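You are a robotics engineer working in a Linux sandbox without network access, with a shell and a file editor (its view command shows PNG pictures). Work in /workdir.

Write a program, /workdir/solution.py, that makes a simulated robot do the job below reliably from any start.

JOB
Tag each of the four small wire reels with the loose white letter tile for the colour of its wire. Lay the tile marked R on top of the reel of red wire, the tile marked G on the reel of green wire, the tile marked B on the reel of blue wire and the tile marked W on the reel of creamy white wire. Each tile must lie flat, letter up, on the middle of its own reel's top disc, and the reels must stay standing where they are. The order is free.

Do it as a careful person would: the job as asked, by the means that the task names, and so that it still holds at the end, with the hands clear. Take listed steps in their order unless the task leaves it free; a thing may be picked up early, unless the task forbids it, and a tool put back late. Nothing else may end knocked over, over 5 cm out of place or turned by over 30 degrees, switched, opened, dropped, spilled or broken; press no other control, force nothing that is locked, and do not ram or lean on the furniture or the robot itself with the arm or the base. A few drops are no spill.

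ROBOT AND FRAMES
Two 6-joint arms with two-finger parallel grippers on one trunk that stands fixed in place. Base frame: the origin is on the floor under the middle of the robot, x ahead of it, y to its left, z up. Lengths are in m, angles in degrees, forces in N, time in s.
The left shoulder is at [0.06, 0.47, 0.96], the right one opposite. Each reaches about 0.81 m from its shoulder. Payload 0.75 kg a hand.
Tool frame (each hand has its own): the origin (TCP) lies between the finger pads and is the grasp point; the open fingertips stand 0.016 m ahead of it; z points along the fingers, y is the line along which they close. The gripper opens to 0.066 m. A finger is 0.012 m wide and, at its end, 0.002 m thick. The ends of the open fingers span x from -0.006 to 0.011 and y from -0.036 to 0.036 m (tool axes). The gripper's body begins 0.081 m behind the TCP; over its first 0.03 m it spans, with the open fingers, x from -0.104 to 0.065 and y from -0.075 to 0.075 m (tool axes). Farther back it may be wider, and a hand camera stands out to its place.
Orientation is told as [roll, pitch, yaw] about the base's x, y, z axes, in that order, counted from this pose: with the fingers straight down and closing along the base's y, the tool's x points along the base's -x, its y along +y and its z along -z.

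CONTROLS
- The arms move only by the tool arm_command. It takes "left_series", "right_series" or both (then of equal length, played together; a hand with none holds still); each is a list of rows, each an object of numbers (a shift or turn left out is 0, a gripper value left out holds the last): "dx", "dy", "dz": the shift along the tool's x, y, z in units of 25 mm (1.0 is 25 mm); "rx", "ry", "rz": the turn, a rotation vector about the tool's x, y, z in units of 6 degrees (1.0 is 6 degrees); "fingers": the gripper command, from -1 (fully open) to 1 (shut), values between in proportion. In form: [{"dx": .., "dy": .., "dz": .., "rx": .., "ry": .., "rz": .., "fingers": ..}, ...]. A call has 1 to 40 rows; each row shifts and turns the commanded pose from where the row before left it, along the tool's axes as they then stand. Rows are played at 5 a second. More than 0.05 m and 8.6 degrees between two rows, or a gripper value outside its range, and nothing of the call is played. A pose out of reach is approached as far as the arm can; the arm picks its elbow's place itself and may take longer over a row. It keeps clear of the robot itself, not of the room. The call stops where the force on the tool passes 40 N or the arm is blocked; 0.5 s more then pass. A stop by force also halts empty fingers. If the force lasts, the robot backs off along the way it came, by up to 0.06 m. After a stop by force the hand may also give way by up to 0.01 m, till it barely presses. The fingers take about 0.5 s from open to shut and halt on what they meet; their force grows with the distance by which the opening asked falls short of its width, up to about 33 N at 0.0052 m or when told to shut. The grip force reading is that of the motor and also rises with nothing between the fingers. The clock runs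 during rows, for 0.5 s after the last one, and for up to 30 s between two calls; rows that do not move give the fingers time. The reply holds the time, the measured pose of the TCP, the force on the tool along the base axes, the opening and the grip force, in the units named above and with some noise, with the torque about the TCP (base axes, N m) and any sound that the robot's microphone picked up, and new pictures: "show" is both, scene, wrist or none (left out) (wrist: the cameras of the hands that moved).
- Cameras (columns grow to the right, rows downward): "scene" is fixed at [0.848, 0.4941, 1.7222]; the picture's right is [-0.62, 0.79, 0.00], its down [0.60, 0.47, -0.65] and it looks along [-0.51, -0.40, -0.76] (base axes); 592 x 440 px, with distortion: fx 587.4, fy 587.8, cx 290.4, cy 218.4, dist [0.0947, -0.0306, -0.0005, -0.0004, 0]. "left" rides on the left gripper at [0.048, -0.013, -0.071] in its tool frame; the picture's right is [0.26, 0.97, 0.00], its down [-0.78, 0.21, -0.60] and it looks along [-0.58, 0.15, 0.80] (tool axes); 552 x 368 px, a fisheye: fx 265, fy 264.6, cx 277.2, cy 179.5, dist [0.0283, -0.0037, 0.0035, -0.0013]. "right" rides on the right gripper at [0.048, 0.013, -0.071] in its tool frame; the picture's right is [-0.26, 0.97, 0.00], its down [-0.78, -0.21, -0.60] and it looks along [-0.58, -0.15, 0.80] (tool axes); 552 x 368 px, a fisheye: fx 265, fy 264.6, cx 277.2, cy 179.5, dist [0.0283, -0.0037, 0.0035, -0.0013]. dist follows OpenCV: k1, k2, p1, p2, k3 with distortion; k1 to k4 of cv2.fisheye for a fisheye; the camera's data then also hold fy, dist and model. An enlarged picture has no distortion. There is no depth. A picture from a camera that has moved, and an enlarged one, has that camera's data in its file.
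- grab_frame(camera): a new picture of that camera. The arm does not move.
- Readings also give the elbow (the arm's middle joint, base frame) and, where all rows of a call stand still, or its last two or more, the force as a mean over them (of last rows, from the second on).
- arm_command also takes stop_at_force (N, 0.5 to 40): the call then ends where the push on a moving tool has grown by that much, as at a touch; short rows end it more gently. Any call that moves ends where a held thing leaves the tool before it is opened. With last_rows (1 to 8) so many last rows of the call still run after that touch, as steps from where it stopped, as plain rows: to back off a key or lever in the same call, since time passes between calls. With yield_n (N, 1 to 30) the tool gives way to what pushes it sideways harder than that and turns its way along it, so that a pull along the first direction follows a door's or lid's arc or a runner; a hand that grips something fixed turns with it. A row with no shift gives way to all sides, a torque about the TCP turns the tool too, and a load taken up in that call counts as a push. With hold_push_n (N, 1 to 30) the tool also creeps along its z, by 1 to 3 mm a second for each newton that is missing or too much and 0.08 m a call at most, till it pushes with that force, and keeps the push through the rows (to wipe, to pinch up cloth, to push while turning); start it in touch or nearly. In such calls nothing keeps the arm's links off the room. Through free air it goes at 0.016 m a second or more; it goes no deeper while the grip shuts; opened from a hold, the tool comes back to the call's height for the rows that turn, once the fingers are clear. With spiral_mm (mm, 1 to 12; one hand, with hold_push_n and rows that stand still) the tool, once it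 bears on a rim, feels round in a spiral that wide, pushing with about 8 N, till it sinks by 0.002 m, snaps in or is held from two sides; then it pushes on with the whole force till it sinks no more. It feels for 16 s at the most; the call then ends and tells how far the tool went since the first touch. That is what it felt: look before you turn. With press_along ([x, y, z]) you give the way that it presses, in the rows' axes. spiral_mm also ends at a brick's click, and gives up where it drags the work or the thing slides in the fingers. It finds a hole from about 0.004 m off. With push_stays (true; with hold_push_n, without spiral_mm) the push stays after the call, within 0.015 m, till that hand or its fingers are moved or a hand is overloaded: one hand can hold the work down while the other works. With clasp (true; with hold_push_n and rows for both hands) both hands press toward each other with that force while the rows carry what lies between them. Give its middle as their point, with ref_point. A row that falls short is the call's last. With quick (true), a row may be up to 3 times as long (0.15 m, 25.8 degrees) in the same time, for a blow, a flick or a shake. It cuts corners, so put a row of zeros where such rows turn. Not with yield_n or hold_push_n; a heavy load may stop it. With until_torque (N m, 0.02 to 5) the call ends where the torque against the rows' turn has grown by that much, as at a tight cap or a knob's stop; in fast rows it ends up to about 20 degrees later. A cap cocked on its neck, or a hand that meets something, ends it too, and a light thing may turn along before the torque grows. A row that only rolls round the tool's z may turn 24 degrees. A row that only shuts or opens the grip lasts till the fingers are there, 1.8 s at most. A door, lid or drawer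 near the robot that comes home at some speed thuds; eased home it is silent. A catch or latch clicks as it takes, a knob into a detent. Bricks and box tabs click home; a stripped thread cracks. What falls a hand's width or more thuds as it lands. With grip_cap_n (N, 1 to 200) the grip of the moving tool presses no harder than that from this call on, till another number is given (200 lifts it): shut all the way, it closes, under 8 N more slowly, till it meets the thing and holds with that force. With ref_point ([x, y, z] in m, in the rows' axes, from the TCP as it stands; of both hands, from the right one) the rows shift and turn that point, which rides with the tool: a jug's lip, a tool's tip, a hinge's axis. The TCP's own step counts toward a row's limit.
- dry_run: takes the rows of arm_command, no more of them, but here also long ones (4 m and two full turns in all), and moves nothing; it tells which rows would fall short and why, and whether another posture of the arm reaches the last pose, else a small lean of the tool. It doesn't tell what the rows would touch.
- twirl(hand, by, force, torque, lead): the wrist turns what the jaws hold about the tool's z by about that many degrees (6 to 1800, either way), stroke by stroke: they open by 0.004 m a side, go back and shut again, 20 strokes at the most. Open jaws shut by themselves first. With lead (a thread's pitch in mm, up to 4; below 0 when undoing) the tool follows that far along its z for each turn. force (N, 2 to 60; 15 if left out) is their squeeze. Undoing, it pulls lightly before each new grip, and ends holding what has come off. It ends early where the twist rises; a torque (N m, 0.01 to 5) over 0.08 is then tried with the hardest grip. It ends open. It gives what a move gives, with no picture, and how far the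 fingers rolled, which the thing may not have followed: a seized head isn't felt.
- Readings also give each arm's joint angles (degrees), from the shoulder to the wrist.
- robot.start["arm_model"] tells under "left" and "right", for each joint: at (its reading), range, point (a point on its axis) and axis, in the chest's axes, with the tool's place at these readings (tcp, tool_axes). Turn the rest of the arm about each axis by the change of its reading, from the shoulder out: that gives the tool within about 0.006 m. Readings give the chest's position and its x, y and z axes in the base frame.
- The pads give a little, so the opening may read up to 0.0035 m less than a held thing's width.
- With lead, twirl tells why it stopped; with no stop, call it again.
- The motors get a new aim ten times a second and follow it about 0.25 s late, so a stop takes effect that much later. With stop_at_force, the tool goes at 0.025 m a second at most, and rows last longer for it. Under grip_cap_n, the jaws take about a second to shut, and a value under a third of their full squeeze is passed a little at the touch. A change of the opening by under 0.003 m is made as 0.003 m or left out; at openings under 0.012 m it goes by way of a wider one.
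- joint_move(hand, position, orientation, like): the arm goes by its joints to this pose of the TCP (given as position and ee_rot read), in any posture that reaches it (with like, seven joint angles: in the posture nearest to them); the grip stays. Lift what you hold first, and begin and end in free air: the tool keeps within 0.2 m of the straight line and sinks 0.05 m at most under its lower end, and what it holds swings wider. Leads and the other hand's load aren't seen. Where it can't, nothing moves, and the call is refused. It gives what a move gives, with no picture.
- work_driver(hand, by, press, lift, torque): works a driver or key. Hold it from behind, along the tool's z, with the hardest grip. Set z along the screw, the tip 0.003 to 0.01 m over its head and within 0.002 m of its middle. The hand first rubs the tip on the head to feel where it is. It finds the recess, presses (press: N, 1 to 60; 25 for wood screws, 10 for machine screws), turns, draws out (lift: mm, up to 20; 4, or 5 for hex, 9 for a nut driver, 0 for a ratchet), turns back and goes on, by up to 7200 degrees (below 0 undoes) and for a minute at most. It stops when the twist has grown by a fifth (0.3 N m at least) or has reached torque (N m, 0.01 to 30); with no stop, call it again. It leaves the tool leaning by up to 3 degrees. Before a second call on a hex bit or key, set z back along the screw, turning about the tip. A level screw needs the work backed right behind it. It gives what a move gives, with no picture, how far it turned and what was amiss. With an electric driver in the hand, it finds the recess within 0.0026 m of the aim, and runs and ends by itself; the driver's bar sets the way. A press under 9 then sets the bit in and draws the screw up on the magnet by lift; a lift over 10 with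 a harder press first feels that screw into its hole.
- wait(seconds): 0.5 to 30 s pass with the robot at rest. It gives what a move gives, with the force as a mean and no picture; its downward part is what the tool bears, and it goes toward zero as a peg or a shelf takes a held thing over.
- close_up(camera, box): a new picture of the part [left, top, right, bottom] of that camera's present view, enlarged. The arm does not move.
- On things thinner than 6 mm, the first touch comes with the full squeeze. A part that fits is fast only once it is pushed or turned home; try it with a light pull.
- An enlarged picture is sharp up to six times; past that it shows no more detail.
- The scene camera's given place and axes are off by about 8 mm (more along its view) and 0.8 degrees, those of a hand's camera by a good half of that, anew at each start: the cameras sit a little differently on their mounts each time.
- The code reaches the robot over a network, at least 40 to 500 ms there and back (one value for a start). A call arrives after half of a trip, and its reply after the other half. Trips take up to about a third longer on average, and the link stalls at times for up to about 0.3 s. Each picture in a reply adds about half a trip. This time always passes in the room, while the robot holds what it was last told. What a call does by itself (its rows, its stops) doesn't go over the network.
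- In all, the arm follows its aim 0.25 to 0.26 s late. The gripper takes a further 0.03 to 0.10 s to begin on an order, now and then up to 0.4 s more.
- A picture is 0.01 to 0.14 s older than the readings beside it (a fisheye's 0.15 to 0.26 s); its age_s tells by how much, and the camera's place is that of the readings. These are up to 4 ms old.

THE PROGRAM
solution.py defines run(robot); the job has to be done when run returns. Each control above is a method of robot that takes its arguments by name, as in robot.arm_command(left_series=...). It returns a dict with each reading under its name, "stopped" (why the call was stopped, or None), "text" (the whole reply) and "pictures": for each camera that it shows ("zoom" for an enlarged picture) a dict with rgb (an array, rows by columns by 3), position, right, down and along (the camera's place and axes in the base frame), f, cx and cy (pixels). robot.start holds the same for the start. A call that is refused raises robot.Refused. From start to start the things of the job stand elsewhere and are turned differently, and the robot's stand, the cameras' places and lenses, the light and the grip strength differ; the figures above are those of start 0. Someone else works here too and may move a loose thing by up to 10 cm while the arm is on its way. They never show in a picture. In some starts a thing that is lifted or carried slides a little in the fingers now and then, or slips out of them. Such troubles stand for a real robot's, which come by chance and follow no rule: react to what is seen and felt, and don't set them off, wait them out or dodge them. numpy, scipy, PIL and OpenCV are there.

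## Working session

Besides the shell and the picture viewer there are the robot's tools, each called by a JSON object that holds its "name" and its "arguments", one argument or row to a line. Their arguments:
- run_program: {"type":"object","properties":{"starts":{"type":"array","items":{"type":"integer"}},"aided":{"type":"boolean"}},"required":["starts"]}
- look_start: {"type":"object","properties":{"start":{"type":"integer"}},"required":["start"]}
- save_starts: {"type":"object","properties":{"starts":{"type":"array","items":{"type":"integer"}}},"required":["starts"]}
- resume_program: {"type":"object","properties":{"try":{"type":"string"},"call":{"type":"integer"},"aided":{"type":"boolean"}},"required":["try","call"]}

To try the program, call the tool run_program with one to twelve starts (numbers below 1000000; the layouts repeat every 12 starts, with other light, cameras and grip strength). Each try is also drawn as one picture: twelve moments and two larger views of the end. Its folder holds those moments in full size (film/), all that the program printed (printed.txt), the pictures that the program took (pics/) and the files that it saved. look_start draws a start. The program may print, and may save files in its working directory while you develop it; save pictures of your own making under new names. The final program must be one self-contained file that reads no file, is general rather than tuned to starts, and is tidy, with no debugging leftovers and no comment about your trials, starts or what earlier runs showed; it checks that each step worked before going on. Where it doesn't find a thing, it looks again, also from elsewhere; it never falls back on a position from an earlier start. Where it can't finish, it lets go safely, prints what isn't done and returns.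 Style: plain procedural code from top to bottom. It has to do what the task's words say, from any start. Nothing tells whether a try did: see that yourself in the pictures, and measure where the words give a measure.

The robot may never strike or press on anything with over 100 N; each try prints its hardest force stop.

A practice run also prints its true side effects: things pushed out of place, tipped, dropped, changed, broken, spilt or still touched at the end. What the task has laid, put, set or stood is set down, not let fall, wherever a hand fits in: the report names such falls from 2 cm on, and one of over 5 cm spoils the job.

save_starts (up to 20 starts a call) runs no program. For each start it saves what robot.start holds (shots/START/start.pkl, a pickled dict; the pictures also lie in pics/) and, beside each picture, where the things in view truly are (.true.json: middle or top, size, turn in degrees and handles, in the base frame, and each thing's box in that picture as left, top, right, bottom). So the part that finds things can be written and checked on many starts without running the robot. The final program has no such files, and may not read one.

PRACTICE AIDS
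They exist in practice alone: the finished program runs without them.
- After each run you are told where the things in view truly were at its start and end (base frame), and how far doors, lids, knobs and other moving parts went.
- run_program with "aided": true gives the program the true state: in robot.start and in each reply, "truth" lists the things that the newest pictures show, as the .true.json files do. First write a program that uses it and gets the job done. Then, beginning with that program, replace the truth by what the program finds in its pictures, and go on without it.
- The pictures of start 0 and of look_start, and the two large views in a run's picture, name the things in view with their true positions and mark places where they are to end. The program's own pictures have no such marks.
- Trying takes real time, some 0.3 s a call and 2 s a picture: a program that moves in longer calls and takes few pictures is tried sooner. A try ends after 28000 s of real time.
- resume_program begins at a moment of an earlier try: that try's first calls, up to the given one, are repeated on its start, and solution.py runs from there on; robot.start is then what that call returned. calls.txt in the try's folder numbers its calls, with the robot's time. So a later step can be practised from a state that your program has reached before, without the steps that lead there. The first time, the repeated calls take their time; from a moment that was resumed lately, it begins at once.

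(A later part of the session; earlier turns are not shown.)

```bash
cd /workdir; cat src/a_base.py src/b_vision.py src/c_find.py
```

```text
"""Lay each letter tile on the reel that holds wire of its colour.

The hand cameras measure everything. Tiles and reels have known shapes, so fitting their
outlines tells both where they are and how the hand truly stands above the board. A tile is
pinched across its width with both fingertips on the board, carried low and set on its reel.
Lengths are in metres and angles in radians, unless a name says otherwise.
"""
import functools
import itertools

import cv2
import numpy as np
from scipy.ndimage import map_coordinates
from scipy.optimize import linear_sum_assignment
from scipy.spatial.transform import Rotation

DEG = np.pi / 180
UP = np.array([0.0, 0.0, 1.0])
FINGERS_DOWN = np.diag([-1.0, 1.0, -1.0])

# The things.
BOARD_Z = 0.72
TILE_LENGTH, TILE_WIDTH, TILE_THICK = 0.062, 0.0319, 0.0012
REEL_RADIUS, REEL_HEIGHT, DISC_THICK, WIRE_RADIUS = 0.0343, 0.043, 0.003, 0.030
TOP_Z = BOARD_Z + REEL_HEIGHT

# The gripper. A hand's pose is that of the point midway between its fingertips' ends.
TIP_AHEAD, FULL_OPENING = 0.016, 0.066
TIP_HALF_WIDTH, TIP_THICK = 0.005, 0.0016
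FLARE_NEAR, FLARE_FAR, FLARE_OUT, FLARE_IN = 0.198, 0.360, 0.439, 0.0985


# ------------------------------------------------------------------ geometry

def turn_by(vector):
    return Rotation.from_rotvec(vector).as_matrix()


def turn_between(first, second):
    """The rotation vector, in the outer frame, that turns first into second."""
    return Rotation.from_matrix(second @ first.T).as_rotvec()


def heading(vector):
    return np.arctan2(vector[1], vector[0])


def wrapped(angle, period=2 * np.pi):
    return (angle + period / 2) % period - period / 2


def unit(vectors):
    return vectors / (np.linalg.norm(vectors, axis=-1, keepdims=True) + 1e-12)


def pose(position, axes=np.eye(3)):
    matrix = np.eye(4)
    matrix[:3, :3], matrix[:3, 3] = axes, position
    return matrix


def flat_pose(x, y, z, yaw=0.0):
    return pose([x, y, z], turn_by(UP * yaw))


def inverse(frame):
    return pose(-frame[:3, 3] @ frame[:3, :3], frame[:3, :3].T)


def outward(frame, points):
    """Points given in a frame, in the outer frame."""
    return points @ frame[:3, :3].T + frame[:3, 3]


def inward(frame, points):
    """Points of the outer frame, in the given frame."""
    return (points - frame[:3, 3]) @ frame[:3, :3]


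def nudged(frame, step):
    """A pose shifted by step[:3] and turned about its own origin by step[3:]."""
    return pose(frame[:3, 3] + step[:3], turn_by(step[3:]) @ frame[:3, :3])


def step_between(first, second):
    return np.r_[second[:3, 3] - first[:3, 3], turn_between(first[:3, :3], second[:3, :3])]


def raised(frame, height):
    return pose(frame[:3, 3] + UP * height, frame[:3, :3])


def distance(first, second):
    """The level distance between two poses."""
    return np.linalg.norm(first[:2, 3] - second[:2, 3])


# ------------------------------------------------------------------ pictures

def view_of(picture):
    """A picture with its lens, and the camera's pose as the motors read it.

    In its "white" channel a tile stands out from the yellow board even where it lies in shadow.
    """
    axes = np.column_stack([picture["right"], picture["down"], picture["along"]])
    rgb = cv2.GaussianBlur(picture["rgb"].astype(np.float32), (0, 0), 0.6)
    white = np.maximum(1.4 * rgb[:, :, 1:].min(axis=2) - 0.7 * rgb[:, :, 0] + 10, 0)
    return {"rgb": rgb, "blue": rgb[:, :, 2].copy(), "bright": rgb.max(axis=2), "white": white,
            "focal": np.array([picture["f"], picture.get("fy", picture["f"])]),
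            "centre": np.array([picture["cx"], picture["cy"]]), "dist": picture.get("dist"),
            "pose": pose(picture["position"], Rotation.from_matrix(axes).as_matrix()),
            "hidden": np.zeros(rgb.shape[:2], np.uint8)}


def project(view, points):
    local = inward(view["pose"], points)
    if view["dist"] is None:
        scale = 1 / np.maximum(local[..., 2], 1e-3)
    else:
        off_axis = np.hypot(local[..., 0], local[..., 1]) + 1e-12
        angle = np.minimum(np.arctan2(off_axis, local[..., 2]), 1.6)
        scale = angle * np.polyval([*view["dist"][3::-1], 1], angle ** 2) / off_axis
    return local[..., :2] * scale[..., None] * view["focal"] + view["centre"]


def sample(image, pixels):
    return map_coordinates(image, [pixels[..., 1], pixels[..., 0]], order=1, mode="nearest")


def in_sight(view, pixels):
    """Which pixels lie in the picture, inside the lens's circle and clear of the hand."""
    rows, columns = view["hidden"].shape
    u, v = pixels[..., 0], pixels[..., 1]
    seen = (u > 3) & (v > 3) & (u < columns - 4) & (v < rows - 4)
    if view["dist"] is not None:
        seen &= np.linalg.norm((pixels - view["centre"]) / view["focal"], axis=-1) < 1.05
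    return seen & (view["hidden"][np.clip(v, 0, rows - 1).astype(int),
                                  np.clip(u, 0, columns - 1).astype(int)] == 0)


def hide(view, points, margin=3):
    """Marks what lies behind a convex body, given by points on it, as hidden."""
    ahead = points[inward(view["pose"], points)[:, 2] > 0.004]
    if len(ahead) > 2:
        hull = cv2.convexHull(np.clip(project(view, ahead), -5000, 5000).astype(np.int32))
        cv2.fillConvexPoly(view["hidden"], hull, 1)
        cv2.polylines(view["hidden"], [hull], True, 1, 2 * margin)


def finger_section(height, opening, side):
    """The four corners of a finger's cross-section at this height above its end."""
    near = TIP_HALF_WIDTH + FLARE_NEAR * height + np.clip(height - 0.047, 0, 0.01)
    far = -TIP_HALF_WIDTH - FLARE_FAR * min(height, 0.07)
    inner = opening / 2 + FLARE_IN * min(height, 0.07)
    outer = opening / 2 + TIP_THICK + FLARE_OUT * min(height, 0.058)
    return np.array([[x, side * y, -height] for x in (near, far) for y in (inner, outer)])


def hide_fingers(view, hand_pose, opening):
    heights = [0, 0.015, 0.03, 0.047, 0.057, 0.07, 0.089]
    for side in (-1, 1):
        for low, high in zip(heights, heights[1:]):
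            slab = np.vstack([finger_section(h, opening, side) for h in (low, high)])
            between = ((slab[:, None] + slab[None]) / 2).reshape(-1, 3)
            hide(view, outward(hand_pose, between))


def behind_reels(view, points, reels):
    """Which points one of the reels hides from the camera."""
    eye = view["pose"][:3, 3]
    hidden = np.zeros(len(points), bool)
    levels = [(DISC_THICK, REEL_RADIUS), (REEL_HEIGHT - DISC_THICK, REEL_RADIUS),
              (REEL_HEIGHT, REEL_RADIUS)] + [(h, WIRE_RADIUS) for h in (0.012, 0.021, 0.03)]
    for height, radius in levels:
        share = (BOARD_Z + height - points[:, 2]) / (eye[2] - points[:, 2])
        passing = points[:, :2] + share[:, None] * (eye - points)[:, :2]
        for reel in reels:
            hidden |= (share > 1e-4) & (np.linalg.norm(passing - reel["pose"][:2, 3], axis=1) < radius)
    return hidden


def from_above(view, z, xs, ys):
    """The picture laid onto the level z, rows along x and columns along y, and where it is valid."""
    grid = np.stack(np.broadcast_arrays(xs[:, None], ys[None], z), axis=-1)
    pixels = project(view, grid).astype(np.float32)
    return cv2.remap(view["rgb"], pixels, None, cv2.INTER_LINEAR), in_sight(view, pixels)


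# ------------------------------------------------------------------ fitting outlines

def plate_outline(eye, rim, normals, low, high):
    """A flat plate's outline: its lower edge where the side faces the eye, else its upper edge."""
    facing = np.sum((eye[:2] - rim) * normals, axis=1) > 0
    normals = np.c_[normals, np.zeros(len(rim))]
    return np.c_[rim, np.where(facing, low, high)], np.cross(UP, normals), normals


def tile_outline(eye):
    rim, normals = [], []
    for side in (-1, 1):
        rim += [(x, side * TILE_WIDTH / 2) for x in np.linspace(-0.029, 0.029, 30)]
        rim += [(side * TILE_LENGTH / 2, y) for y in np.linspace(-0.014, 0.014, 18)]
        normals += [(0, side)] * 30 + [(side, 0)] * 18
    return plate_outline(eye, np.array(rim), np.array(normals), 0, TILE_THICK)


def reel_outline(eye):
    angles = np.linspace(0, 2 * np.pi, 72, endpoint=False)
    normals = np.c_[np.cos(angles), np.sin(angles)]
    discs = [plate_outline(eye, REEL_RADIUS * normals, normals, top - DISC_THICK, top)
             for top in (DISC_THICK, REEL_HEIGHT)]
    return tuple(np.vstack(parts) for parts in zip(*discs))


def fingers_outline(eye, opening):
    """The straight edges that bound the fingers' ends as the hand's camera sees them."""
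    points, tangents, normals = [], [], []
    for side in (-1, 1):
        near_in, near_out, far_in, _ = finger_section(0, opening, side)
        up_near_in, up_near_out, up_far_in, _ = finger_section(0.028, opening, side)
        edges = [(near_out, up_near_out, 16, (0, side, 0)), (near_in, near_out, 3, (0, 0, 1))]
        if side * eye[1] < opening / 2 - eye[2] * FLARE_IN:
            edges += [(near_in, far_in, 8, (0, -side, 0)), (far_in, up_far_in, 12, (0, -side, 0))]
        else:
            edges += [(near_in, up_near_in, 12, (0, -side, 0))]
        for start, end, count, normal in edges:
            points += list(np.linspace(start, end, count + 2)[1:-1])
            tangents += [unit(end - start)] * count
            normals += [normal] * count
    return np.array(points), np.array(tangents), np.array(normals, float)


def outline(view, thing, reels):
    """The visible outline: points in the thing's frame, their pixels and outward pixel normals."""
    eye = inward(thing["pose"], view["pose"][:3, 3])
    if thing["kind"] == "fingers":
        local, tangents, normals = fingers_outline(eye, thing["opening"])
    else:
        local, tangents, normals = (tile_outline if thing["kind"] == "tile" else reel_outline)(eye)
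    pixels, ahead, beside = (project(view, outward(thing["pose"], local + shift))
                             for shift in (0, 1e-4 * tangents, 1e-4 * normals))
    across = unit((ahead - pixels)[:, ::-1] * [1, -1])
    across *= np.sign(np.sum(across * (beside - pixels), axis=1))[:, None]
    seen = in_sight(view, pixels)
    seen &= ~behind_reels(view, outward(thing["pose"], local + 0.0015 * normals), reels)
    return local[seen], pixels[seen], across[seen]


def find_edges(view, kind, pixels, across, reach):
    """How far along each normal the edge lies, in pixels, and whether it is a clear one."""
    offsets = np.arange(-np.ceil(reach) - 3, np.ceil(reach) + 3.1, 0.5)
    line = pixels[:, None] + offsets[None, :, None] * across[:, None]
    values = sample(view["white" if kind == "tile" else "bright"], line)
    rise = (values[:, 4:] - values[:, :-4]) * (-1 if kind == "tile" else 1)
    contrast = rise / (values[:, 4:] + values[:, :-4] + 30)
    offsets = offsets[2:-2]
    best = np.argmax(rise * np.exp(-0.5 * (offsets / reach) ** 2) * (abs(offsets) <= reach), axis=1)
    near = rise * (abs(offsets - offsets[best][:, None]) <= 2)
    weights = np.clip(near - 0.5 * near.max(axis=1, keepdims=True), 0, None)
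    found = weights @ offsets / (weights.sum(axis=1) + 1e-9)
    return found, contrast[np.arange(len(best)), best] > 0.06


def fit_outlines(view, camera_slack, things, reaches):
    """Moves the camera and the things, each within its slack, till the outlines match the picture.

    A slack holds the likely error of a pose along and about x, y and z. Each thing gets "shown",
    the number of its outline points in sight, "match", the share of them that match, and "pinned",
    the number of those that fix it in its least certain direction.
    """
    bodies = [view] + things
    starts = [body["pose"] for body in bodies]
    slack = np.maximum(np.concatenate([camera_slack] + [thing["slack"] for thing in things]), 1e-6)
    reels = [thing for thing in things if thing["kind"] == "reel"]
    for reach in reaches:
        eye = view["pose"][:3, 3]
        slopes, misses, weights = [], [], []
        for number, thing in enumerate(things, 1):
            local, pixels, across = outline(view, thing, reels)
            thing.update(shown=len(local), match=0.0, pinned=0.0)
            if len(local) < 4:
                continue
            points = outward(thing["pose"], local)
            per_metre = view["focal"][0] / np.linalg.norm(points.mean(axis=0) - eye)
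            search = max(reach * per_metre, 1.5)
            miss, clear = find_edges(view, thing["kind"], pixels, across, search)
            noise = 0.25 + (0.0003 if thing["kind"] == "reel" else 0.00005) * per_metre
            pull = np.column_stack([np.sum((project(view, points + 1e-5 * axis) - pixels) * across, axis=1)
                                    for axis in np.eye(3)]) / 1e-5
            matched = unit(pull[clear & (abs(miss) < 3 * noise), :2])
            thing["match"] = len(matched) / len(local)
            thing["pinned"] = np.linalg.eigvalsh(matched.T @ matched)[0]
            slope = np.zeros((len(points), len(slack)))
            slope[:, :6] = -np.c_[pull, np.cross(points - eye, pull)]
            slope[:, 6 * number:6 * number + 6] = np.c_[pull, np.cross(points - thing["pose"][:3, 3], pull)]
            slopes.append(slope[clear])
            misses.append(miss[clear])
            weights.append(np.tile([noise, max(noise, search / 5)], (clear.sum(), 1)))
        if not slopes:
            return
        slope, miss, (noise, spread) = np.vstack(slopes) * slack, np.concatenate(misses), np.vstack(weights).T
        gone = np.concatenate([step_between(start, body["pose"]) for start, body in zip(starts, bodies)]) / slack
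        step = np.zeros(len(slack))
        for widening in (6, 3, 2, 2):
            trust = 1 / (1 + ((miss - slope @ step) / (widening * spread)) ** 2) ** 2 / (3 * spread ** 2)
            step = np.linalg.solve(slope.T @ (slope * trust[:, None]) + np.eye(len(slack)),
                                   slope.T @ (trust * miss) - gone)
        for body, own in zip(bodies, (step * slack).reshape(-1, 6)):
            body["pose"] = nudged(body["pose"], own)


# ------------------------------------------------------------------ finding tiles and reels

NAMES = "RGBW"
CELL, SEARCH_X = 0.002, (0.22, 0.60)
# The letters as strokes, in mm from the tile's middle: to the right, upward.
STROKES = {
    "R": [[(-5.9, -21), (-5.9, 20.7), (0.5, 20.7), (4.3, 18.5), (5.9, 13), (5.9, 8.5), (4.3, 3),
           (0.5, 0.8), (-5.9, 0.8)], [(1.8, 0), (6, -21)]],
    "G": [[(6, 10), (5.8, 14), (4, 19), (0, 20.6), (-4, 19), (-6, 13), (-6.4, 0), (-6, -13),
           (-4, -18.5), (0, -20.3), (4, -17.5), (6.3, -12)], [(6.6, -20.5), (6.4, -2.4), (2, -2.4)]],
    "B": [[(-5.9, 1.5), (0.5, 1.5), (4, 3.5), (5.7, 8), (5.9, 13), (4.4, 18.5), (0.5, 20.7),
           (-5.9, 20.7), (-5.9, -20.5), (1, -20.5), (5, -18.3), (6.8, -13), (6.8, -8), (4.8, -1.5),
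           (0.5, 1.5)]],
    "W": [[(-11.4, 21.5), (-6.3, -21), (-0.3, 21.5), (6.1, -21), (10.8, 21.5)]],
}
# The wire's colour as shares of red, green and blue.
WIRE_COLOURS = {"R": (0.70, 0.18, 0.12), "G": (0.23, 0.50, 0.27), "B": (0.17, 0.29, 0.54),
                "W": (0.39, 0.34, 0.27)}
ON_THE_LEVEL = np.array([0.02, 0.02, 0, 0, 0, 0.3])


def tile_face(name):
    """The tile's brightness on a 0.25 mm grid, 80 mm square: rows along its x, columns along its y."""
    face = np.full((321, 321), 110, np.uint8)
    face[36:285, 96:225] = 255
    for stroke in STROKES[name]:
        points = np.array([(160 - 4 * right, 160 + 4 * up) for right, up in stroke])
        cv2.polylines(face, [np.round(points).astype(np.int32)], False, 30, 13 if name == "W" else 15)
    return face.astype(np.float32) / 255


FACES = {name: tile_face(name) for name in NAMES}


def face_at(face, points):
    return sample(face, points[..., 1::-1] * 4000 + 160)


def tile_patterns():
    """For each turn of a tile: the window it fills on the search grid, and each letter's pattern."""
    steps = np.arange(-20, 21) * CELL
    grid = np.stack(np.broadcast_arrays(steps[:, None], steps[None], 0.0), axis=-1)
    blurred = {name: cv2.GaussianBlur(face, (0, 0), 6) for name, face in FACES.items()}
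    for yaw in np.arange(0, 360, 10) * DEG:
        local = grid @ turn_by(UP * yaw)
        window = ((abs(local[..., 0]) < TILE_LENGTH / 2 + 0.004)
                  & (abs(local[..., 1]) < TILE_WIDTH / 2 + 0.004)).astype(np.float32)
        patterns = {}
        for name, face in blurred.items():
            values = face_at(face, local)
            values = (values - values[window > 0].mean()) * window
            patterns[name] = (values / np.linalg.norm(values)).astype(np.float32)
        yield yaw, window, patterns


TILE_PATTERNS = list(tile_patterns())


def correlate(image, kernel):
    return cv2.filter2D(image, -1, kernel.astype(np.float32), borderType=cv2.BORDER_REPLICATE)


def peaks(scores, least, apart):
    """The cells of the highest scores, best first, so many cells apart."""
    scores = scores.astype(np.float32)
    while scores.max() > least:
        row, column = np.unravel_index(scores.argmax(), scores.shape)
        yield row, column
        cv2.circle(scores, (int(column), int(row)), apart, -1, -1)


def spot_tiles(view, z, xs, ys):
    image, valid = from_above(view, z + TILE_THICK, xs, ys)
    if not valid.any():
        return []
    blue = cv2.GaussianBlur(np.where(valid, image[:, :, 2], np.median(image[valid, 2])), (0, 0), 0.6)
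    best = np.zeros(blue.shape, np.float32)
    yaws = np.zeros(blue.shape)
    for yaw, window, patterns in TILE_PATTERNS:
        count = window.sum()
        spread = correlate(blue ** 2, window) - correlate(blue, window) ** 2 / count
        score = np.max([correlate(blue, pattern) for pattern in patterns.values()], axis=0)
        score /= np.sqrt(np.maximum(spread, 0) + count * 10 ** 2)
        yaws[score > best] = yaw
        best = np.maximum(best, score)
    return [{"kind": "tile", "pose": flat_pose(xs[row], ys[column], z, yaws[row, column]),
             "score": best[row, column], "slack": ON_THE_LEVEL}
            for row, column in peaks(best * valid, 0.55, 13)]


def spot_reels(view, xs, ys):
    steps = np.arange(-22, 23) * CELL
    offsets = np.stack(np.broadcast_arrays(steps[:, None], steps[None]), axis=-1)
    ring = np.exp(-0.5 * ((np.linalg.norm(offsets, axis=-1) - REEL_RADIUS) / 0.003) ** 2)
    kernel = unit(offsets) * (ring / ring.sum())[..., None]
    score = 0
    for z, weight in ((TOP_Z, 1.0), (BOARD_Z + DISC_THICK / 2, 0.7)):
        image, valid = from_above(view, z, xs, ys)
        level = cv2.GaussianBlur(np.log(image.max(axis=2) + 20), (0, 0), 0.8)
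        slope = np.stack(np.gradient(level), axis=-1)
        slope *= (valid / np.maximum(np.linalg.norm(slope, axis=-1), 0.1))[..., None]
        score = score + weight * sum(correlate(slope[..., k].copy(), kernel[..., k]) for k in (0, 1))
    return [{"kind": "reel", "pose": flat_pose(xs[row], ys[column], BOARD_Z),
             "score": score[row, column], "slack": ON_THE_LEVEL}
            for row, column in peaks(score, 0.3, 28)]


def read_letter(view, tile, reels):
    """The letter on a fitted tile, or None; turns the tile's frame so that x points up the letter."""
    local = np.array([(x, y, TILE_THICK) for x in np.linspace(-0.027, 0.027, 46)
                      for y in np.linspace(-0.0135, 0.0135, 24)])
    points = outward(tile["pose"], local)
    pixels = project(view, points)
    seen = in_sight(view, pixels) & ~behind_reels(view, points, reels)
    if seen.mean() < 0.6:
        return None
    values = sample(view["blue"], pixels[seen])
    values = unit(values - values.mean())
    likeness = {}
    for name, way in itertools.product(NAMES, (1, -1)):
        expected = face_at(FACES[name], way * local[seen])
        likeness[name, way] = values @ unit(expected - expected.mean())
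    name, way = max(likeness, key=likeness.get)
    rival = max(value for (other, _), value in likeness.items() if other != name)
    if likeness[name, way] < max(0.6, rival + 0.06):
        return None
    tile["pose"] = tile["pose"] @ np.diag([way, way, 1, 1])
    return name


def wire_colour(view, reel, reels):
    """The name of the colour of a fitted reel's wire, or None where too little of it shows."""
    eye = inward(reel["pose"], view["pose"][:3, 3])
    local = np.array([(np.cos(angle) * WIRE_RADIUS, np.sin(angle) * WIRE_RADIUS, height)
                      for angle in heading(eye) + np.linspace(-0.8, 0.8, 15)
                      for height in np.linspace(0.009, 0.031, 8)])
    pixels = project(view, outward(reel["pose"], local))
    seen = in_sight(view, pixels)
    seen &= ~behind_reels(view, outward(reel["pose"], local * [1.02, 1.02, 1] + UP * 0.005), reels)
    if seen.sum() < 25 or np.linalg.norm(eye[:2]) - WIRE_RADIUS < 0.2 * eye[2]:
        return None
    colour = np.array([np.median(sample(view["rgb"][:, :, k], pixels[seen])) for k in range(3)])
    gaps = {name: np.linalg.norm(colour / colour.sum() - shares) for name, shares in WIRE_COLOURS.items()}
    name = min(gaps, key=gaps.get)
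    return name if gaps[name] < 0.16 and colour.max() > (70 if name == "W" else 30) else None


def well_matched(thing, pinned=9):
    return thing["match"] > (0.7 if thing["kind"] == "tile" else 0.55) and thing["pinned"] >= pinned


def find_things(view, tilt_slack, known_reels):
    """All tiles and reels that a picture shows; corrects the camera's height and tilt by them.

    A known reel that the search misses is also looked for where it last stood.
    """
    eye = view["pose"][:3, 3]
    half = min(0.3, 0.08 + eye[2] - BOARD_Z)
    xs, ys = np.arange(*SEARCH_X, CELL), np.arange(eye[1] - half, eye[1] + half, CELL)
    reels = spot_reels(view, xs, ys)
    tiles = spot_tiles(view, BOARD_Z, xs, ys)
    tiles += [tile for tile in spot_tiles(view, TOP_Z, xs, ys)
              if any(distance(tile["pose"], reel["pose"]) < REEL_RADIUS for reel in reels + known_reels)]
    things = reels
    for tile in sorted(tiles, key=lambda tile: -tile["score"]):
        ray = unit(tile["pose"][:3, 3] - eye)
        if all(np.linalg.norm(np.cross(ray, other["pose"][:3, 3] - eye)) > 0.015
               for other in things if other["kind"] == "tile"):
            things.append(tile)
    slack = np.array([0, 0, tilt_slack / 4, tilt_slack, tilt_slack, 0])
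    for reaches, expected in (([0.006, 0.005, 0.004, 0.003, 0.002, 0.001], []),
                              ([0.005, 0.003, 0.002, 0.001], known_reels), ([0.001], [])):
        found = [thing["pose"] for thing in things if thing["kind"] == "reel"]
        things += [dict(reel, slack=ON_THE_LEVEL / 5) for reel in expected
                   if all(distance(reel["pose"], other) > 1.8 * REEL_RADIUS for other in found)]
        fit_outlines(view, slack, things, reaches)
        things = [thing for thing in things if well_matched(thing)]
    reels = [thing for thing in things if thing["kind"] == "reel"]
    for thing in things:
        thing["name"] = (read_letter if thing["kind"] == "tile" else wire_colour)(view, thing, reels)
    return things


def find_mount(views, given_mount, opening):
    """Where a camera truly sits on its hand, from the fingertips in its pictures, or None.

    The fingers are dark and stay put in the pictures, so the brightest value that each pixel
    ever has shows them against a light ground.
    """
    view = dict(views[0], pose=given_mount, bright=np.max([view["bright"] for view in views], axis=0))
    view["hidden"] = np.zeros_like(view["hidden"])
    fingers = {"kind": "fingers", "pose": np.eye(4), "opening": opening, "slack": np.zeros(6)}
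    local, _, across = outline(view, fingers, [])
    soft = cv2.GaussianBlur(np.log(view["bright"] + 20), (0, 0), 2)
    steps = np.arange(-0.03, 0.0301, 0.002)
    shifts = np.array(list(itertools.product(steps, steps[6:-6], steps)))
    pixels = project(view, local[None] - shifts[:, None])
    contrast = np.mean(sample(soft, pixels + 3 * across) - sample(soft, pixels - 3 * across), axis=1)
    view["pose"] = nudged(given_mount, np.r_[shifts[contrast.argmax()], 0, 0, 0])
    fit_outlines(view, np.array([0.01] * 3 + [0.25 * DEG] * 3), [fingers],
                 [0.003, 0.002, 0.002, 0.001, 0.0005, 0.0005])
    return view["pose"] if fingers["match"] > 0.7 else None
```

```bash
cd /workdir; cat src/d_move.py src/e_map.py src/f_room.py
```

```text
# ------------------------------------------------------------------ the arms

WRIST_BEHIND, WRIST_REACH = 0.216, 0.598
REST_SLACK = np.array([0.002] * 3 + [0.3 * DEG] * 3)
IN_THE_FINGERS = np.array([0.004, 0.004, 0.002, 0.1, 0.1, 0.1])


def upright(x, y, z, yaw=0.0, lean=0.0):
    """A hand pose with the fingers down. With lean, the wrist tips toward its camera's side."""
    return pose([x, y, z], turn_by(UP * yaw) @ turn_by([0, -lean, 0]) @ FINGERS_DOWN)


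def yaw_of(hand_pose):
    return heading(-hand_pose[:3, 0])


def lean_of(hand_pose):
    return np.arctan2(-hand_pose[2, 0], -hand_pose[2, 2])


def poses_between(first, second, stride, turn=5 * DEG):
    """Poses along the straight way, the first left out; the wrist turns through straight ahead."""
    yaws = yaw_of(first), yaw_of(second)
    leans = [turn_by(-UP * yaw) @ end[:3, :3] for yaw, end in zip(yaws, (first, second))]
    shift, swing, tip = second[:3, 3] - first[:3, 3], yaws[1] - yaws[0], turn_between(*leans)
    count = int(np.ceil(max(np.linalg.norm(shift) / stride, (abs(swing) + np.linalg.norm(tip)) / turn, 1)))
    return [pose(first[:3, 3] + share * shift,
                 turn_by(UP * (yaws[0] + share * swing)) @ turn_by(share * tip) @ leans[0])
            for share in np.arange(1, count + 1) / count]


def arm_of(start, side):
    """The six turning joints of an arm and its hand's pose at the start, in the base frame."""
    model = start["arm_model"][side]
    turning = [number for number, (low, high) in enumerate(model["range"]) if high > low]
    chest = pose(start["chest position"], np.transpose(start["chest axes"]))
    tool = pose(model["tcp"], Rotation.from_matrix(np.transpose(model["tool_axes"])).as_matrix())
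    return {"turning": turning, "angles": np.array(model["at"])[turning] * DEG,
            "points": outward(chest, np.array(model["point"])[turning]),
            "axes": unit(np.array(model["axis"])[turning] @ chest[:3, :3].T),
            "hand": chest @ tool @ pose([0, 0, TIP_AHEAD])}


def pose_at(arm, joints):
    """The hand's pose at these joint angles, and how it changes with each of them."""
    link, points, axes = np.eye(4), [], []
    for point, axis, angle in zip(arm["points"], arm["axes"], joints - arm["angles"]):
        points.append(outward(link, point))
        axes.append(link[:3, :3] @ axis)
        turn = turn_by(axis * angle)
        link = link @ pose(point - turn @ point, turn)
    reached = link @ arm["hand"]
    return reached, np.c_[np.cross(axes, reached[:3, 3] - points), axes].T


def joints_for(arm, goal, joints):
    """The joint angles, near the given ones, that bring the hand to a pose or closest to it."""
    for _ in range(12):
        reached, slope = pose_at(arm, joints)
        miss = step_between(reached, goal)
        if abs(miss).max() < 2e-5:
            break
        joints = joints + np.linalg.solve(slope.T @ slope + 2e-4 * np.eye(6), slope.T @ miss)
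    return joints


def spare_reach(hand, hand_pose):
    """How much farther the arm could stretch; below 0 where a pose is out of its reach."""
    to_wrist = outward(hand_pose, -UP * WRIST_BEHIND) - hand["arm"]["points"][1]
    if abs(yaw_of(hand_pose)) > 115 * DEG or abs(yaw_of(hand_pose) - heading(to_wrist)) > 150 * DEG:
        return -1.0
    return WRIST_REACH - np.linalg.norm(to_wrist)


def within_reach(hand, hand_pose, spare=0.0):
    """The pose, drawn toward the shoulder on the level till the arm has so much reach to spare."""
    to_wrist = outward(hand_pose, -UP * WRIST_BEHIND) - hand["arm"]["points"][1]
    excess = np.linalg.norm(to_wrist[:2]) - np.sqrt((WRIST_REACH - spare) ** 2 - to_wrist[2] ** 2)
    return nudged(hand_pose, np.r_[-unit(to_wrist[:2]) * max(excess, 0), 0, 0, 0, 0])


def dead_band(hand):
    """Half of the lag that friction gives each joint; the shoulder's grows with its load."""
    stretch = np.linalg.norm(hand["read"][:2, 3] - hand["arm"]["points"][1, :2])
    return np.array([0.07, 0.33 + 1.6 * stretch, 0.3, 0.05, 0.12, 0.08]) * DEG


def take_readings(hand, reply):
    side = hand["side"]
    axes = Rotation.from_euler("xyz", reply[side + "_ee_rot"], degrees=True).as_matrix() @ FINGERS_DOWN
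    hand["read"] = pose(np.array(reply[side + "_position"]) + TIP_AHEAD * axes[:, 2], axes)
    angles = np.array(reply[side + "_joint angles"])[hand["arm"]["turning"]] * DEG
    hand["joints"] = joints_for(hand["arm"], hand["read"], angles)
    hand["opening"] = reply[side + "_gripper_width"]


def new_hand(robot, side):
    """A hand's state.

    "read" is its pose by the motors and "aim" the pose that it was last told. It truly stands
    elsewhere: its joints are off by "offsets", and "rest" is what they leave unexplained.
    "taken up" tells where in its dead band each joint is, from -1 to 1. "mount" is the camera's
    pose on the hand, and "held" that of a tile in the fingers.
    """
    hand = {"robot": robot, "side": side, "arm": arm_of(robot.start, side), "held": None,
            "offsets": np.zeros(6), "rest": np.zeros(6), "taken up": np.zeros(6)}
    take_readings(hand, robot.start)
    hand["aim"] = hand["read"]
    hand["mount"] = inverse(hand["read"]) @ view_of(robot.start["pictures"][side])["pose"]
    return hand


def drift_at(hand, joints):
    """The step from the hand's pose by the motors to its true pose, at these joint angles."""
    return hand["rest"] + step_between(*(pose_at(hand["arm"], joints + off)[0] for off in (0, hand["offsets"])))


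def true_pose(hand, moment=None):
    """Where the hand is believed to be, now or at the moment of a view."""
    moment = moment or hand
    return nudged(moment["read"], drift_at(hand, moment["joints"]))


def learn_drift(hand, view):
    """Shares out between joints and rest how far a fitted view lies from where it was expected."""
    seen = view["pose"] @ inverse(hand["mount"])
    slope = pose_at(hand["arm"], view["joints"])[1] * DEG
    miss = step_between(true_pose(hand, view), seen)
    hand["offsets"] += slope.T @ np.linalg.solve(slope @ slope.T + np.diag(REST_SLACK ** 2), miss) * DEG
    hand["rest"] += step_between(view["read"], seen) - drift_at(hand, view["joints"])


def play(hand, aims, opening=None, rest=0, **options):
    """Sends the hand's aim through these poses, a row each, then rests so many rows."""
    to_tcp = pose([0, 0, -TIP_AHEAD])
    rows = []
    for before, after in zip([hand["aim"]] + aims, aims):
        step = step_between(np.eye(4), inverse(before @ to_tcp) @ after @ to_tcp)
        rows.append(dict(zip(("dx", "dy", "dz", "rx", "ry", "rz"),
                             map(float, np.r_[step[:3] / 0.025, step[3:] / (6 * DEG)]))))
    rows += [{"dx": 0.0} for _ in range(rest)]
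    if opening is not None:
        rows[0]["fingers"] = float(np.clip(1 - 2 * opening / FULL_OPENING, -1, 1))
    for first in range(0, len(rows), 40):
        reply = hand["robot"].arm_command(**{hand["side"] + "_series": rows[first:first + 40]}, **options)
        take_readings(hand, reply)
        if reply["stopped"]:
            hand["aim"], hand["taken up"] = hand["read"], np.zeros(6)
            return reply
    hand["aim"] = aims[-1] if aims else hand["aim"]
    return reply


def move(hand, goals, stride=0.02, **options):
    """Moves straight through true poses, in one go. Tells whether the move ran to its end.

    Each joint keeps the lag that it has behind its aim. Where it reverses, its aim first crosses
    its dead band, so that all joints set off together.
    """
    arm, joints, band = hand["arm"], hand["joints"], dead_band(hand)
    lag = joints_for(arm, hand["aim"], joints) - joints - hand["taken up"] * band
    path, aims = [true_pose(hand)], []
    for goal in goals:
        path += poses_between(path[-1], goal, stride)
    for wanted in path[1:]:
        before = joints
        for _ in range(2):
            joints = joints_for(arm, within_reach(hand, nudged(wanted, -drift_at(hand, joints))), joints)
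        taken_up = np.clip(hand["taken up"] + (joints - before) / (0.13 * DEG), -1, 1)
        if max(abs(taken_up - hand["taken up"]) * band) > 0.4 * DEG:
            aims += [pose_at(arm, before + lag + taken_up * band)[0]] * 2
        aims.append(pose_at(arm, joints + lag + taken_up * band)[0])
        hand["taken up"] = taken_up
    return not play(hand, aims, **options)["stopped"]


def creep(hand, goal, leg):
    """Moves to a true pose in short legs, so that each makes up for the error of the last."""
    return all(move(hand, [stop], 0.008) for stop in poses_between(true_pose(hand), goal, leg, 30 * DEG))


def reach_height(hand, goal, within):
    """Moves to a true pose and corrects till its height is right; tells whether it is."""
    for _ in range(5):
        if not move(hand, [goal], 0.006):
            return False
        if abs(true_pose(hand)[2, 3] - goal[2, 3]) < within:
            return True
    return False


def rise_to(hand, goal):
    """Makes sure that the hand is about as high as a true pose, or higher; tells whether it is."""
    for _ in range(5):
        if true_pose(hand)[2, 3] > goal[2, 3] - 0.002:
            return True
        if not move(hand, [goal], 0.006):
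            return False
    return False


def holding(hand):
    return abs(hand["opening"] - TILE_WIDTH) < 0.004


def photograph(hand):
    """A picture of the hand's camera, taken at rest."""
    view = view_of(play(hand, [], rest=1, show="wrist")["pictures"][hand["side"]])
    return dict(view, read=hand["read"], joints=hand["joints"])


def measure_held(view, hand_pose, held):
    """The pose of the tile in the fingers, which may have slid along them or swung between them."""
    best = {"pose": hand_pose @ held, "match": 0}
    for swing, slide in itertools.product((0, 15, -15, 30, -30), (0, 0.01, -0.01, 0.02, -0.02)):
        guess = hand_pose @ pose([0, 0, 0], turn_by([0, swing * DEG, 0])) @ pose([slide, 0, 0]) @ held
        tile = {"kind": "tile", "pose": guess, "slack": IN_THE_FINGERS}
        fit_outlines(view, np.zeros(6), [tile], [0.006, 0.004, 0.003, 0.002, 0.001, 0.0005])
        if well_matched(tile) and tile["match"] > best["match"] + 0.03:
            best = tile
        if best["match"] > 0.9:
            break
    note("held", best["match"], swing, slide, step_between(hand_pose @ held, best["pose"]), np.arccos(min(best["pose"][2, 2], 1)) / DEG)  # DEBUG
    return inverse(hand_pose) @ best["pose"]


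def place_view(hand, view):
    """Puts a view where the hand is believed to have been, and measures and masks what it holds."""
    believed = true_pose(hand, view)
    view["pose"] = believed @ hand["mount"]
    hide_fingers(view, believed, hand["opening"])
    if hand["held"] is not None:
        hand["held"] = measure_held(view, believed, hand["held"])
        hide(view, outward(believed @ hand["held"], TILE_POINTS))
    return view


# ------------------------------------------------------------------ the map

def new_scene():
    """What is known of the room.

    It holds tiles and reels by name, the board's frame, the y at which the light box begins,
    the things that a whole search did not find, and the hand poses at which attempts failed.
    """
    return {"tile": {}, "reel": {}, "board": None, "box": None, "lost": [], "failed": []}


def all_things(scene):
    return [*scene["tile"].values(), *scene["reel"].values()]


def same_place(first, second, within):
    step = step_between(first["pose"], second["pose"])
    swing = wrapped(step[5], np.pi) * TILE_LENGTH / 2 if first["kind"] == "tile" else 0
    return np.linalg.norm([*step[:3], swing]) < within


def counterpart(scene, thing):
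    """The thing on the map that a sighting stands for, or None."""
    if thing["name"]:
        return scene[thing["kind"]].get(thing["name"])
    return next((known for known in scene[thing["kind"]].values() if same_place(known, thing, 0.012)), None)


def level_change(about, shift_and_turn):
    """The transform that turns about a point and then shifts, on the level."""
    x, y, turn = shift_and_turn
    return flat_pose(about[0] + x, about[1] + y, 0, turn) @ flat_pose(-about[0], -about[1], 0)


def align_to_map(scene, view, things, slack):
    """Shifts and turns a view and its things on the level, so that they agree with the map.

    Things that disagree with the rest have been moved, and get no say.
    """
    eye = view["pose"][:3, 3]
    slopes, misses = [], []
    for thing in things:
        known = counterpart(scene, thing)
        if known:
            x, y, _ = thing["pose"][:3, 3] - eye
            step = step_between(thing["pose"], known["pose"])
            lever = 0.03 if thing["kind"] == "tile" else 0
            slopes.append([[1, 0, -y], [0, 1, x], [0, 0, lever]])
            misses.append([step[0], step[1], lever * wrapped(step[5], np.pi)])
    if not slopes:
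        return
    slopes, misses, change = np.array(slopes), np.array(misses), np.zeros(3)
    prior = np.diag([slack ** -2, slack ** -2, (5 * slack) ** -2])
    for spread in np.geomspace(2.5 * slack, 0.002, 12):
        trust = 1 / (1 + np.sum((misses - slopes @ change) ** 2, axis=1) / spread ** 2) ** 2 * (3 / spread) ** 2
        change = np.linalg.solve(np.einsum("n,nij,nik->jk", trust, slopes, slopes) + prior,
                                 np.einsum("n,nij,ni->j", trust, slopes, misses))
    for body in [view] + things:
        body["pose"] = level_change(eye, change) @ body["pose"]


def enter_on_map(scene, view, things):
    """Puts sightings on the map, unless it holds the same place from a much clearer one."""
    for thing in things:
        known = counterpart(scene, thing)
        away = np.linalg.norm(thing["pose"][:3, 3] - view["pose"][:3, 3])
        thing["quality"] = thing["pinned"] / away ** 2
        unmoved = known and same_place(known, thing, np.clip(0.09 * (away - 0.14), 0.0025, 0.012))
        if unmoved and thing["quality"] < 0.7 * known["quality"]:
            known["seen"] = True
        elif thing["name"] or unmoved or (known and thing["kind"] == "reel"):
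            thing.update(name=thing["name"] or known["name"], seen=True)
            scene[thing["kind"]][thing["name"]] = thing


def take_in(scene, hand, view, slack):
    """Finds the things in a view, learns from them where the hand is, and updates the map."""
    place_view(hand, view)
    things = find_things(view, 4 * slack, list(scene["reel"].values()))
    if things:
        align_to_map(scene, view, things, slack)
        learn_drift(hand, view)
        enter_on_map(scene, view, things)
    return things


def anchor_map(scene, sightings):
    """Shifts and turns the map, so that the hands stood about where their motors say."""
    on_map = np.array([(view["pose"] @ inverse(hand["mount"]))[:2, 3] for hand, view in sightings])
    by_motors = np.array([view["read"][:2, 3] for _, view in sightings])
    middle, spokes = on_map.mean(axis=0), on_map - on_map.mean(axis=0)
    turn = np.sum(spokes[:, ::-1] * [-1, 1] * (by_motors - on_map)) / (np.sum(spokes ** 2) + 0.002)
    change = level_change(middle, [*(by_motors - on_map).mean(axis=0), turn])
    for body in all_things(scene) + [view for _, view in sightings]:
        body["pose"] = change @ body["pose"]
    for hand, view in sightings:
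        learn_drift(hand, view)


def measure_furniture(scene, views):
    """Finds the board's front edge, and how far to the right the board is free of the light box."""
    xs, ys = np.arange(*SEARCH_X, CELL), np.arange(-0.45, 0.4, CELL)
    layers = [from_above(view, BOARD_Z, xs, ys) for view in views]
    colours = np.array([image for image, _ in layers])
    valid = np.array([seen & (abs(ys - view["pose"][1, 3]) < 0.2) for (_, seen), view in zip(layers, views)])
    wood = np.clip(colours[..., 1] - 0.6 * colours[..., 2], 0, None) * valid
    rise = np.sum((np.roll(wood, -2, axis=1) - np.roll(wood, 2, axis=1))
                  * (np.roll(valid, -2, axis=1) & np.roll(valid, 2, axis=1)), axis=0)
    rise /= np.maximum(valid.sum(axis=0), 1)

    def along(image, x, slope):
        return map_coordinates(image, [(x + slope * ys - xs[0]) / CELL, np.arange(len(ys))], order=1)

    lines = itertools.product(xs[5:-70], np.arange(-0.04, 0.041, 0.005))
    edge, slope = max(lines, key=lambda line: along(rise, *line)[ys > -0.1].sum())
    scene["board"] = flat_pose(edge, 0, BOARD_Z, -slope)
    warmth = np.max((colours[..., 0] - colours[..., 2]) / (colours.sum(axis=-1) + 60) * valid, axis=0)
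    strip = np.median([along(warmth, edge + depth, slope) for depth in np.arange(0.1, 0.13, CELL)], axis=0)
    free = [ys[strip > 0.7 * np.median(strip)].min() + 3 * CELL]
    for reel in scene["reel"].values():
        x, y, _ = inward(scene["board"], reel["pose"][:3, 3])
        free += [y - np.sqrt(REEL_RADIUS ** 2 - max(BOX_FRONT - x, 0) ** 2)] if x > BOX_FRONT - REEL_RADIUS else []
    scene["box"] = min(free)


# ------------------------------------------------------------------ room for the hand

# The piano as steps: how far behind the board's front edge each begins, and its height.
PIANO_STEPS = [(0.134, 0.092), (0.148, 0.108), (0.198, 0.122)]
BOX_FRONT, BOX_HEIGHT = 0.091, 0.225
STAND_FRONT, STAND_Z = 0.21, 0.84
# The hand's body as blocks: x from and to, half the width, height above the tips from and to.
HAND_BLOCKS = [(-0.033, 0.033, 0.076, 0.089, 0.125), (0.02, 0.068, 0.04, 0.08, 0.125),
               (-0.106, -0.033, 0.028, 0.107, 0.14), (-0.12, 0.045, 0.045, 0.125, 0.22)]
# The gaps that the hand likes to keep.
WANTED_GAP = {"furniture": 0.02, "reel": 0.009, "tile": 0.004}


def block_edges(low, high, spacing=0.015):
    """Points along the twelve edges of a block."""
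    corners = np.array(list(itertools.product(*zip(low, high))))
    return np.vstack([np.linspace(first, second, int(np.linalg.norm(second - first) / spacing) + 2)
                      for first, second in itertools.combinations(corners, 2) if np.sum(first != second) == 1])


BODY_POINTS = np.vstack([block_edges((x_from, -half, -top), (x_to, half, -bottom))
                         for x_from, x_to, half, bottom, top in HAND_BLOCKS])
TILE_POINTS = block_edges((-TILE_LENGTH / 2, -TILE_WIDTH / 2, 0), (TILE_LENGTH / 2, TILE_WIDTH / 2, 0), 0.002)


@functools.lru_cache
def hand_points(opening):
    heights = [*np.arange(0, 0.056, 0.0025), 0.065, 0.075, 0.089]
    sections = [finger_section(height, opening, side) for height in heights for side in (-1, 1)]
    return np.vstack([BODY_POINTS] + [np.linspace(section[:2], section[2:], 5).reshape(-1, 3) for section in sections])


def outside(*overhangs):
    """The distance to a block, from how far a point lies beyond each of its faces; below 0 inside."""
    overhangs = np.array(overhangs)
    return np.linalg.norm(np.maximum(overhangs, 0), axis=0) + np.minimum(overhangs.max(axis=0), 0)


def gap_to(thing, points):
    x, y, z = inward(thing["pose"], points).T
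    if thing["kind"] == "reel":
        return outside(np.hypot(x, y) - REEL_RADIUS, z - REEL_HEIGHT)
    return outside(abs(x) - TILE_LENGTH / 2, abs(y) - TILE_WIDTH / 2, z - TILE_THICK)


def furniture_gap(scene, points):
    x, y, z = inward(scene["board"], points).T
    gaps = [outside(front - x, z - height) for front, height in PIANO_STEPS]
    gaps += [outside(BOX_FRONT - x, y - scene["box"], z - BOX_HEIGHT),
             outside(points[:, 0] - STAND_FRONT, points[:, 2] - STAND_Z)]
    return np.min(gaps)


def room(scene, hand_poses, opening, spared=()):
    """The least gap around the hand at these poses, as a share of the wanted one, 1 at the most."""
    points = np.vstack([outward(hand_pose, hand_points(opening)) for hand_pose in hand_poses])
    shares = [1, furniture_gap(scene, points) / WANTED_GAP["furniture"]]
    low = points[points[:, 2] < TOP_Z + 0.02]
    shares += [gap_to(thing, low).min() / WANTED_GAP[thing["kind"]] for thing in all_things(scene)
               if len(low) and not any(thing is other for other in spared)]
    return min(shares)
```

```bash
cd /workdir; cat src/g_plan.py
```

```text
# ------------------------------------------------------------------ planning

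CARRY_GAP = 0.008
RELEASE_OPENING = 0.046
LEAST_ROOM = 0.25
SLIDE_COST = 4.0


def reel_under(scene, tile):
    """The reel that a tile lies on, or None."""
    if tile["pose"][2, 3] < TOP_Z - 0.01:
        return None
    return min(scene["reel"].values(), key=lambda reel: distance(reel["pose"], tile["pose"]), default=None)


def at_height(hand_pose, z):
    return raised(hand_pose, z - hand_pose[2, 3])


def reach_cost(hand, hand_poses):
    spare = min(spare_reach(hand, hand_pose) for hand_pose in hand_poses)
    return np.inf if spare < 0.005 else 3 * max(1 - spare / 0.05, 0) ** 2


def room_cost(share):
    return np.inf if share < LEAST_ROOM else 20 * (1 - share) ** 2


def failure_cost(scene, hand_pose):
    """Grows with each failed attempt at about the same pose, so that another way gets its turn."""
    steps = [step_between(failed, hand_pose) for failed in scene["failed"]]
    return sum(1.5 for step in steps if np.linalg.norm(step[:3]) < 0.01 and np.linalg.norm(step[3:]) < 9 * DEG)


def grasps_on(tile):
    """Hand poses that pinch a tile across its width, each with its opening and a cost."""
    for way, lean, shift in itertools.product((0, np.pi), np.arange(-6, 31, 6) * DEG, np.arange(-3, 4) * 0.007):
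        yaw = wrapped(heading(tile["pose"][:3, 0]) + way)
        x, y, z = outward(tile["pose"], np.array([shift, 0, 0]))
        cost = ((lean - 4 * DEG) / (12 * DEG)) ** 2 + (shift / 0.014) ** 2 + (yaw / (80 * DEG)) ** 2
        for opening, tightness in ((0.044, 0), (0.040, 0.7), (0.037, 2.5)):
            yield upright(x, y, z + TIP_HALF_WIDTH * abs(np.sin(lean)), yaw, lean), opening, cost + tightness


def lowest_point(hand_pose, held):
    """The height of the lowest point of the fingertips and the tile between them."""
    return min(outward(hand_pose @ held, TILE_POINTS)[:, 2].min(),
               hand_pose[2, 3] - TIP_HALF_WIDTH * abs(hand_pose[2, 0]))


def over_reel(axes, held, reel, gap):
    """The hand pose with these axes that holds a tile over a reel's middle, with this gap."""
    x, y, _ = reel["pose"][:3, 3] - axes @ held[:3, 3]
    return pose([x, y, TOP_Z + gap - lowest_point(pose([0, 0, 0], axes), held)], axes)


def plan_placing(scene, hand, start, held, reel, spared):
    """The hand pose that sets a held tile on its reel, as level as may be, and its cost; or None."""
    best = None, np.inf
    normal = (start @ held)[:3, 2]
    tilt = unit(np.cross(normal, UP)) * np.arccos(min(normal[2], 1))
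    options = [((swing / 60) ** 2 + 4 * (1 - levelling), swing * DEG, levelling) for swing in range(-150, 151, 15)
               for levelling in ((1, 0.75, 0.5, 0.25, 0) if np.linalg.norm(tilt) > 3 * DEG else (1,))]
    for cost, swing, levelling in sorted(options):
        if cost >= best[1]:
            break
        goal = over_reel(turn_by(UP * swing) @ turn_by(levelling * tilt) @ start[:3, :3], held, reel, 0)
        cost += (yaw_of(goal) / (80 * DEG)) ** 2 + reach_cost(hand, [goal, raised(goal, 0.03)])
        cost += 10 * (abs(lean_of(goal) - 10 * DEG) > 26 * DEG)
        if cost < best[1]:
            way = poses_between(*(at_height(end, TOP_Z + CARRY_GAP) for end in (start, goal)), 0.03, 20 * DEG)
            cost += room_cost(room(scene, [goal], RELEASE_OPENING, [reel, *spared]))
            cost += room_cost(room(scene, way, 0.034, all_things(scene)))
            best = min(best, (goal, cost), key=lambda option: option[1])
    return best


def plan_transfer(scene, hands, tile):
    """The best way to take a tile and set it on its reel with one hand, or None."""
    best = {"cost": np.inf}
    spared = [tile, reel_under(scene, tile)]
    for grasp, opening, cost in sorted(grasps_on(tile), key=lambda option: option[2]):
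        if cost >= best["cost"]:
            break
        tips = inward(scene["board"], outward(grasp, np.array([[0, -0.02, 0], [0, 0.02, 0]])))
        cost += np.interp(tips[:, 0].min(), (0, 0.012), (12, 0)) + failure_cost(scene, grasp)
        cost += room_cost(room(scene, [grasp, raised(grasp, 0.02)], opening, spared))
        for hand in hands:
            total = cost + reach_cost(hand, [grasp, raised(grasp, 0.06)])
            if total < best["cost"]:
                held = inverse(grasp) @ tile["pose"]
                total += plan_placing(scene, hand, grasp, held, scene["reel"][tile["name"]], [tile])[1]
            if total < best["cost"]:
                best = {"cost": total, "hand": hand, "tile": tile, "pose": grasp, "opening": opening, "shift": None}
    return best if best["cost"] < np.inf else None


def shifts_around(lengths, count):
    return [length * np.array([np.cos(angle), np.sin(angle), 0, 0, 0, 0])
            for length in lengths for angle in np.arange(count) * 2 * np.pi / count]


def tile_gaps(scene, tile, shift):
    """The gaps between a shifted tile and each other thing on its level."""
    points = outward(nudged(tile["pose"], shift), TILE_POINTS)
    return np.array([gap_to(other, points * [1, 1, 0] + UP * other["pose"][2, 3]).min()
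                     if other is not tile and abs(other["pose"][2, 3] - tile["pose"][2, 3]) < 0.01 else 1.0
                     for other in all_things(scene)])


def slides_freely(scene, tile, shift):
    """Whether a tile can slide that way without pushing anything or leaving the board."""
    allowed = np.minimum(tile_gaps(scene, tile, np.zeros(6)) - 0.0003, 0.002)
    steps = np.linspace(0, 1, int(np.linalg.norm(shift) / 0.006) + 2)[1:]
    before, after = (outward(nudged(tile["pose"], share * shift), TILE_POINTS) for share in (0, 1))
    return (inward(scene["board"], after)[:, 0].min() > min(inward(scene["board"], before)[:, 0].min(), 0.004) - 0.001
            and furniture_gap(scene, after) > min(furniture_gap(scene, before), 0.003) - 0.001
            and all(np.all(tile_gaps(scene, tile, share * shift) > allowed) for share in steps))


def plan_backing_off(scene, tile, grasp):
    """A short level shift after which a pinched tile rises clear of the reels' top discs."""
    is_reel = np.array([thing["kind"] == "reel" for thing in all_things(scene)])
    spared = [tile, reel_under(scene, tile)]

    def cost(shift):
        share = min(tile_gaps(scene, tile, shift)[is_reel].min() / WANTED_GAP["reel"],
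                    room(scene, [nudged(grasp, shift)], TILE_WIDTH, spared))
        return 20 * (1 - share) ** 2 + np.linalg.norm(shift) / 0.006

    shifts = [shift for shift in shifts_around((0.004, 0.008, 0.013), 12) if slides_freely(scene, tile, shift)]
    return min([np.zeros(6)] + shifts, key=cost)


def plan_press(scene, hands, tile, shift):
    """The best way to press shut fingers on a tile and slide it by a shift, or None."""
    best = {"cost": np.inf}
    options = []
    for along, across, yaw, lean in itertools.product((0, 0.016, -0.016), (0, 0.006, -0.006),
                                                      np.arange(-90, 91, 30) * DEG, np.arange(0, 25, 8) * DEG):
        x, y, z = outward(tile["pose"], np.array([along, across, TILE_THICK]))
        cost = (along / 0.03) ** 2 + (across / 0.008) ** 2 + (yaw / (80 * DEG)) ** 2 + (lean / (20 * DEG)) ** 2
        options.append((upright(x, y, z + TIP_HALF_WIDTH * np.sin(lean), yaw, lean), cost))
    for press, cost in sorted(options, key=lambda option: option[1]):
        if cost >= best["cost"]:
            break
        way = [press] + poses_between(press, nudged(press, shift), 0.02)
        cost += 4 * (inward(scene["board"], press[:3, 3])[0] < 0.015) + failure_cost(scene, press)
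        cost += room_cost(room(scene, way, 0.0, [tile]))
        for hand in hands:
            total = cost + reach_cost(hand, way + [raised(press, 0.06)])
            if total < best["cost"]:
                best = {"cost": total, "hand": hand, "tile": tile, "pose": press, "opening": 0.0, "shift": shift}
    return best if best["cost"] < np.inf else None


def plan_slide(scene, hands, tile):
    """The best way to slide a tile to where it is easier to take, or None."""
    if reel_under(scene, tile):
        return None
    options = []
    for shift in shifts_around((0.012, 0.024, 0.036, 0.05, 0.07), 16):
        if slides_freely(scene, tile, shift):
            x, y, z = tile["pose"][:3, 3] + shift[:3]
            yaw = wrapped(heading(tile["pose"][:3, 0]), np.pi)
            share = max(room(scene, [upright(x, y, z, yaw, lean * DEG)], 0.044, [tile]) for lean in (6, 16))
            options.append((20 * (1 - share) ** 2 + np.linalg.norm(shift) / 0.03, shift))
    best = {"cost": np.inf}
    for _, shift in sorted(options, key=lambda option: option[0])[:6]:
        moved = dict(tile, pose=nudged(tile["pose"], shift))
        then = plan_transfer(dict(scene, tile={**scene["tile"], tile["name"]: moved}), hands, moved)
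        cost = SLIDE_COST + np.linalg.norm(shift) / 0.03 + (then["cost"] if then else np.inf)
        press = plan_press(scene, hands, tile, shift) if cost < best["cost"] else None
        if press and cost + press["cost"] < best["cost"]:
            best = dict(press, cost=cost + press["cost"])
    return best if best["cost"] < np.inf else None


def choose_plan(scene, hands, tiles):
    """The easiest transfer of one of these tiles, or a slide where that is easier; or None."""
    plans = [plan for plan in (plan_transfer(scene, hands, tile) for tile in tiles) if plan]
    if all(plan["cost"] > SLIDE_COST + 1 for plan in plans):
        plans += [plan for plan in (plan_slide(scene, hands, tile) for tile in tiles) if plan]
    return min(plans, key=lambda plan: plan["cost"], default=None)
```

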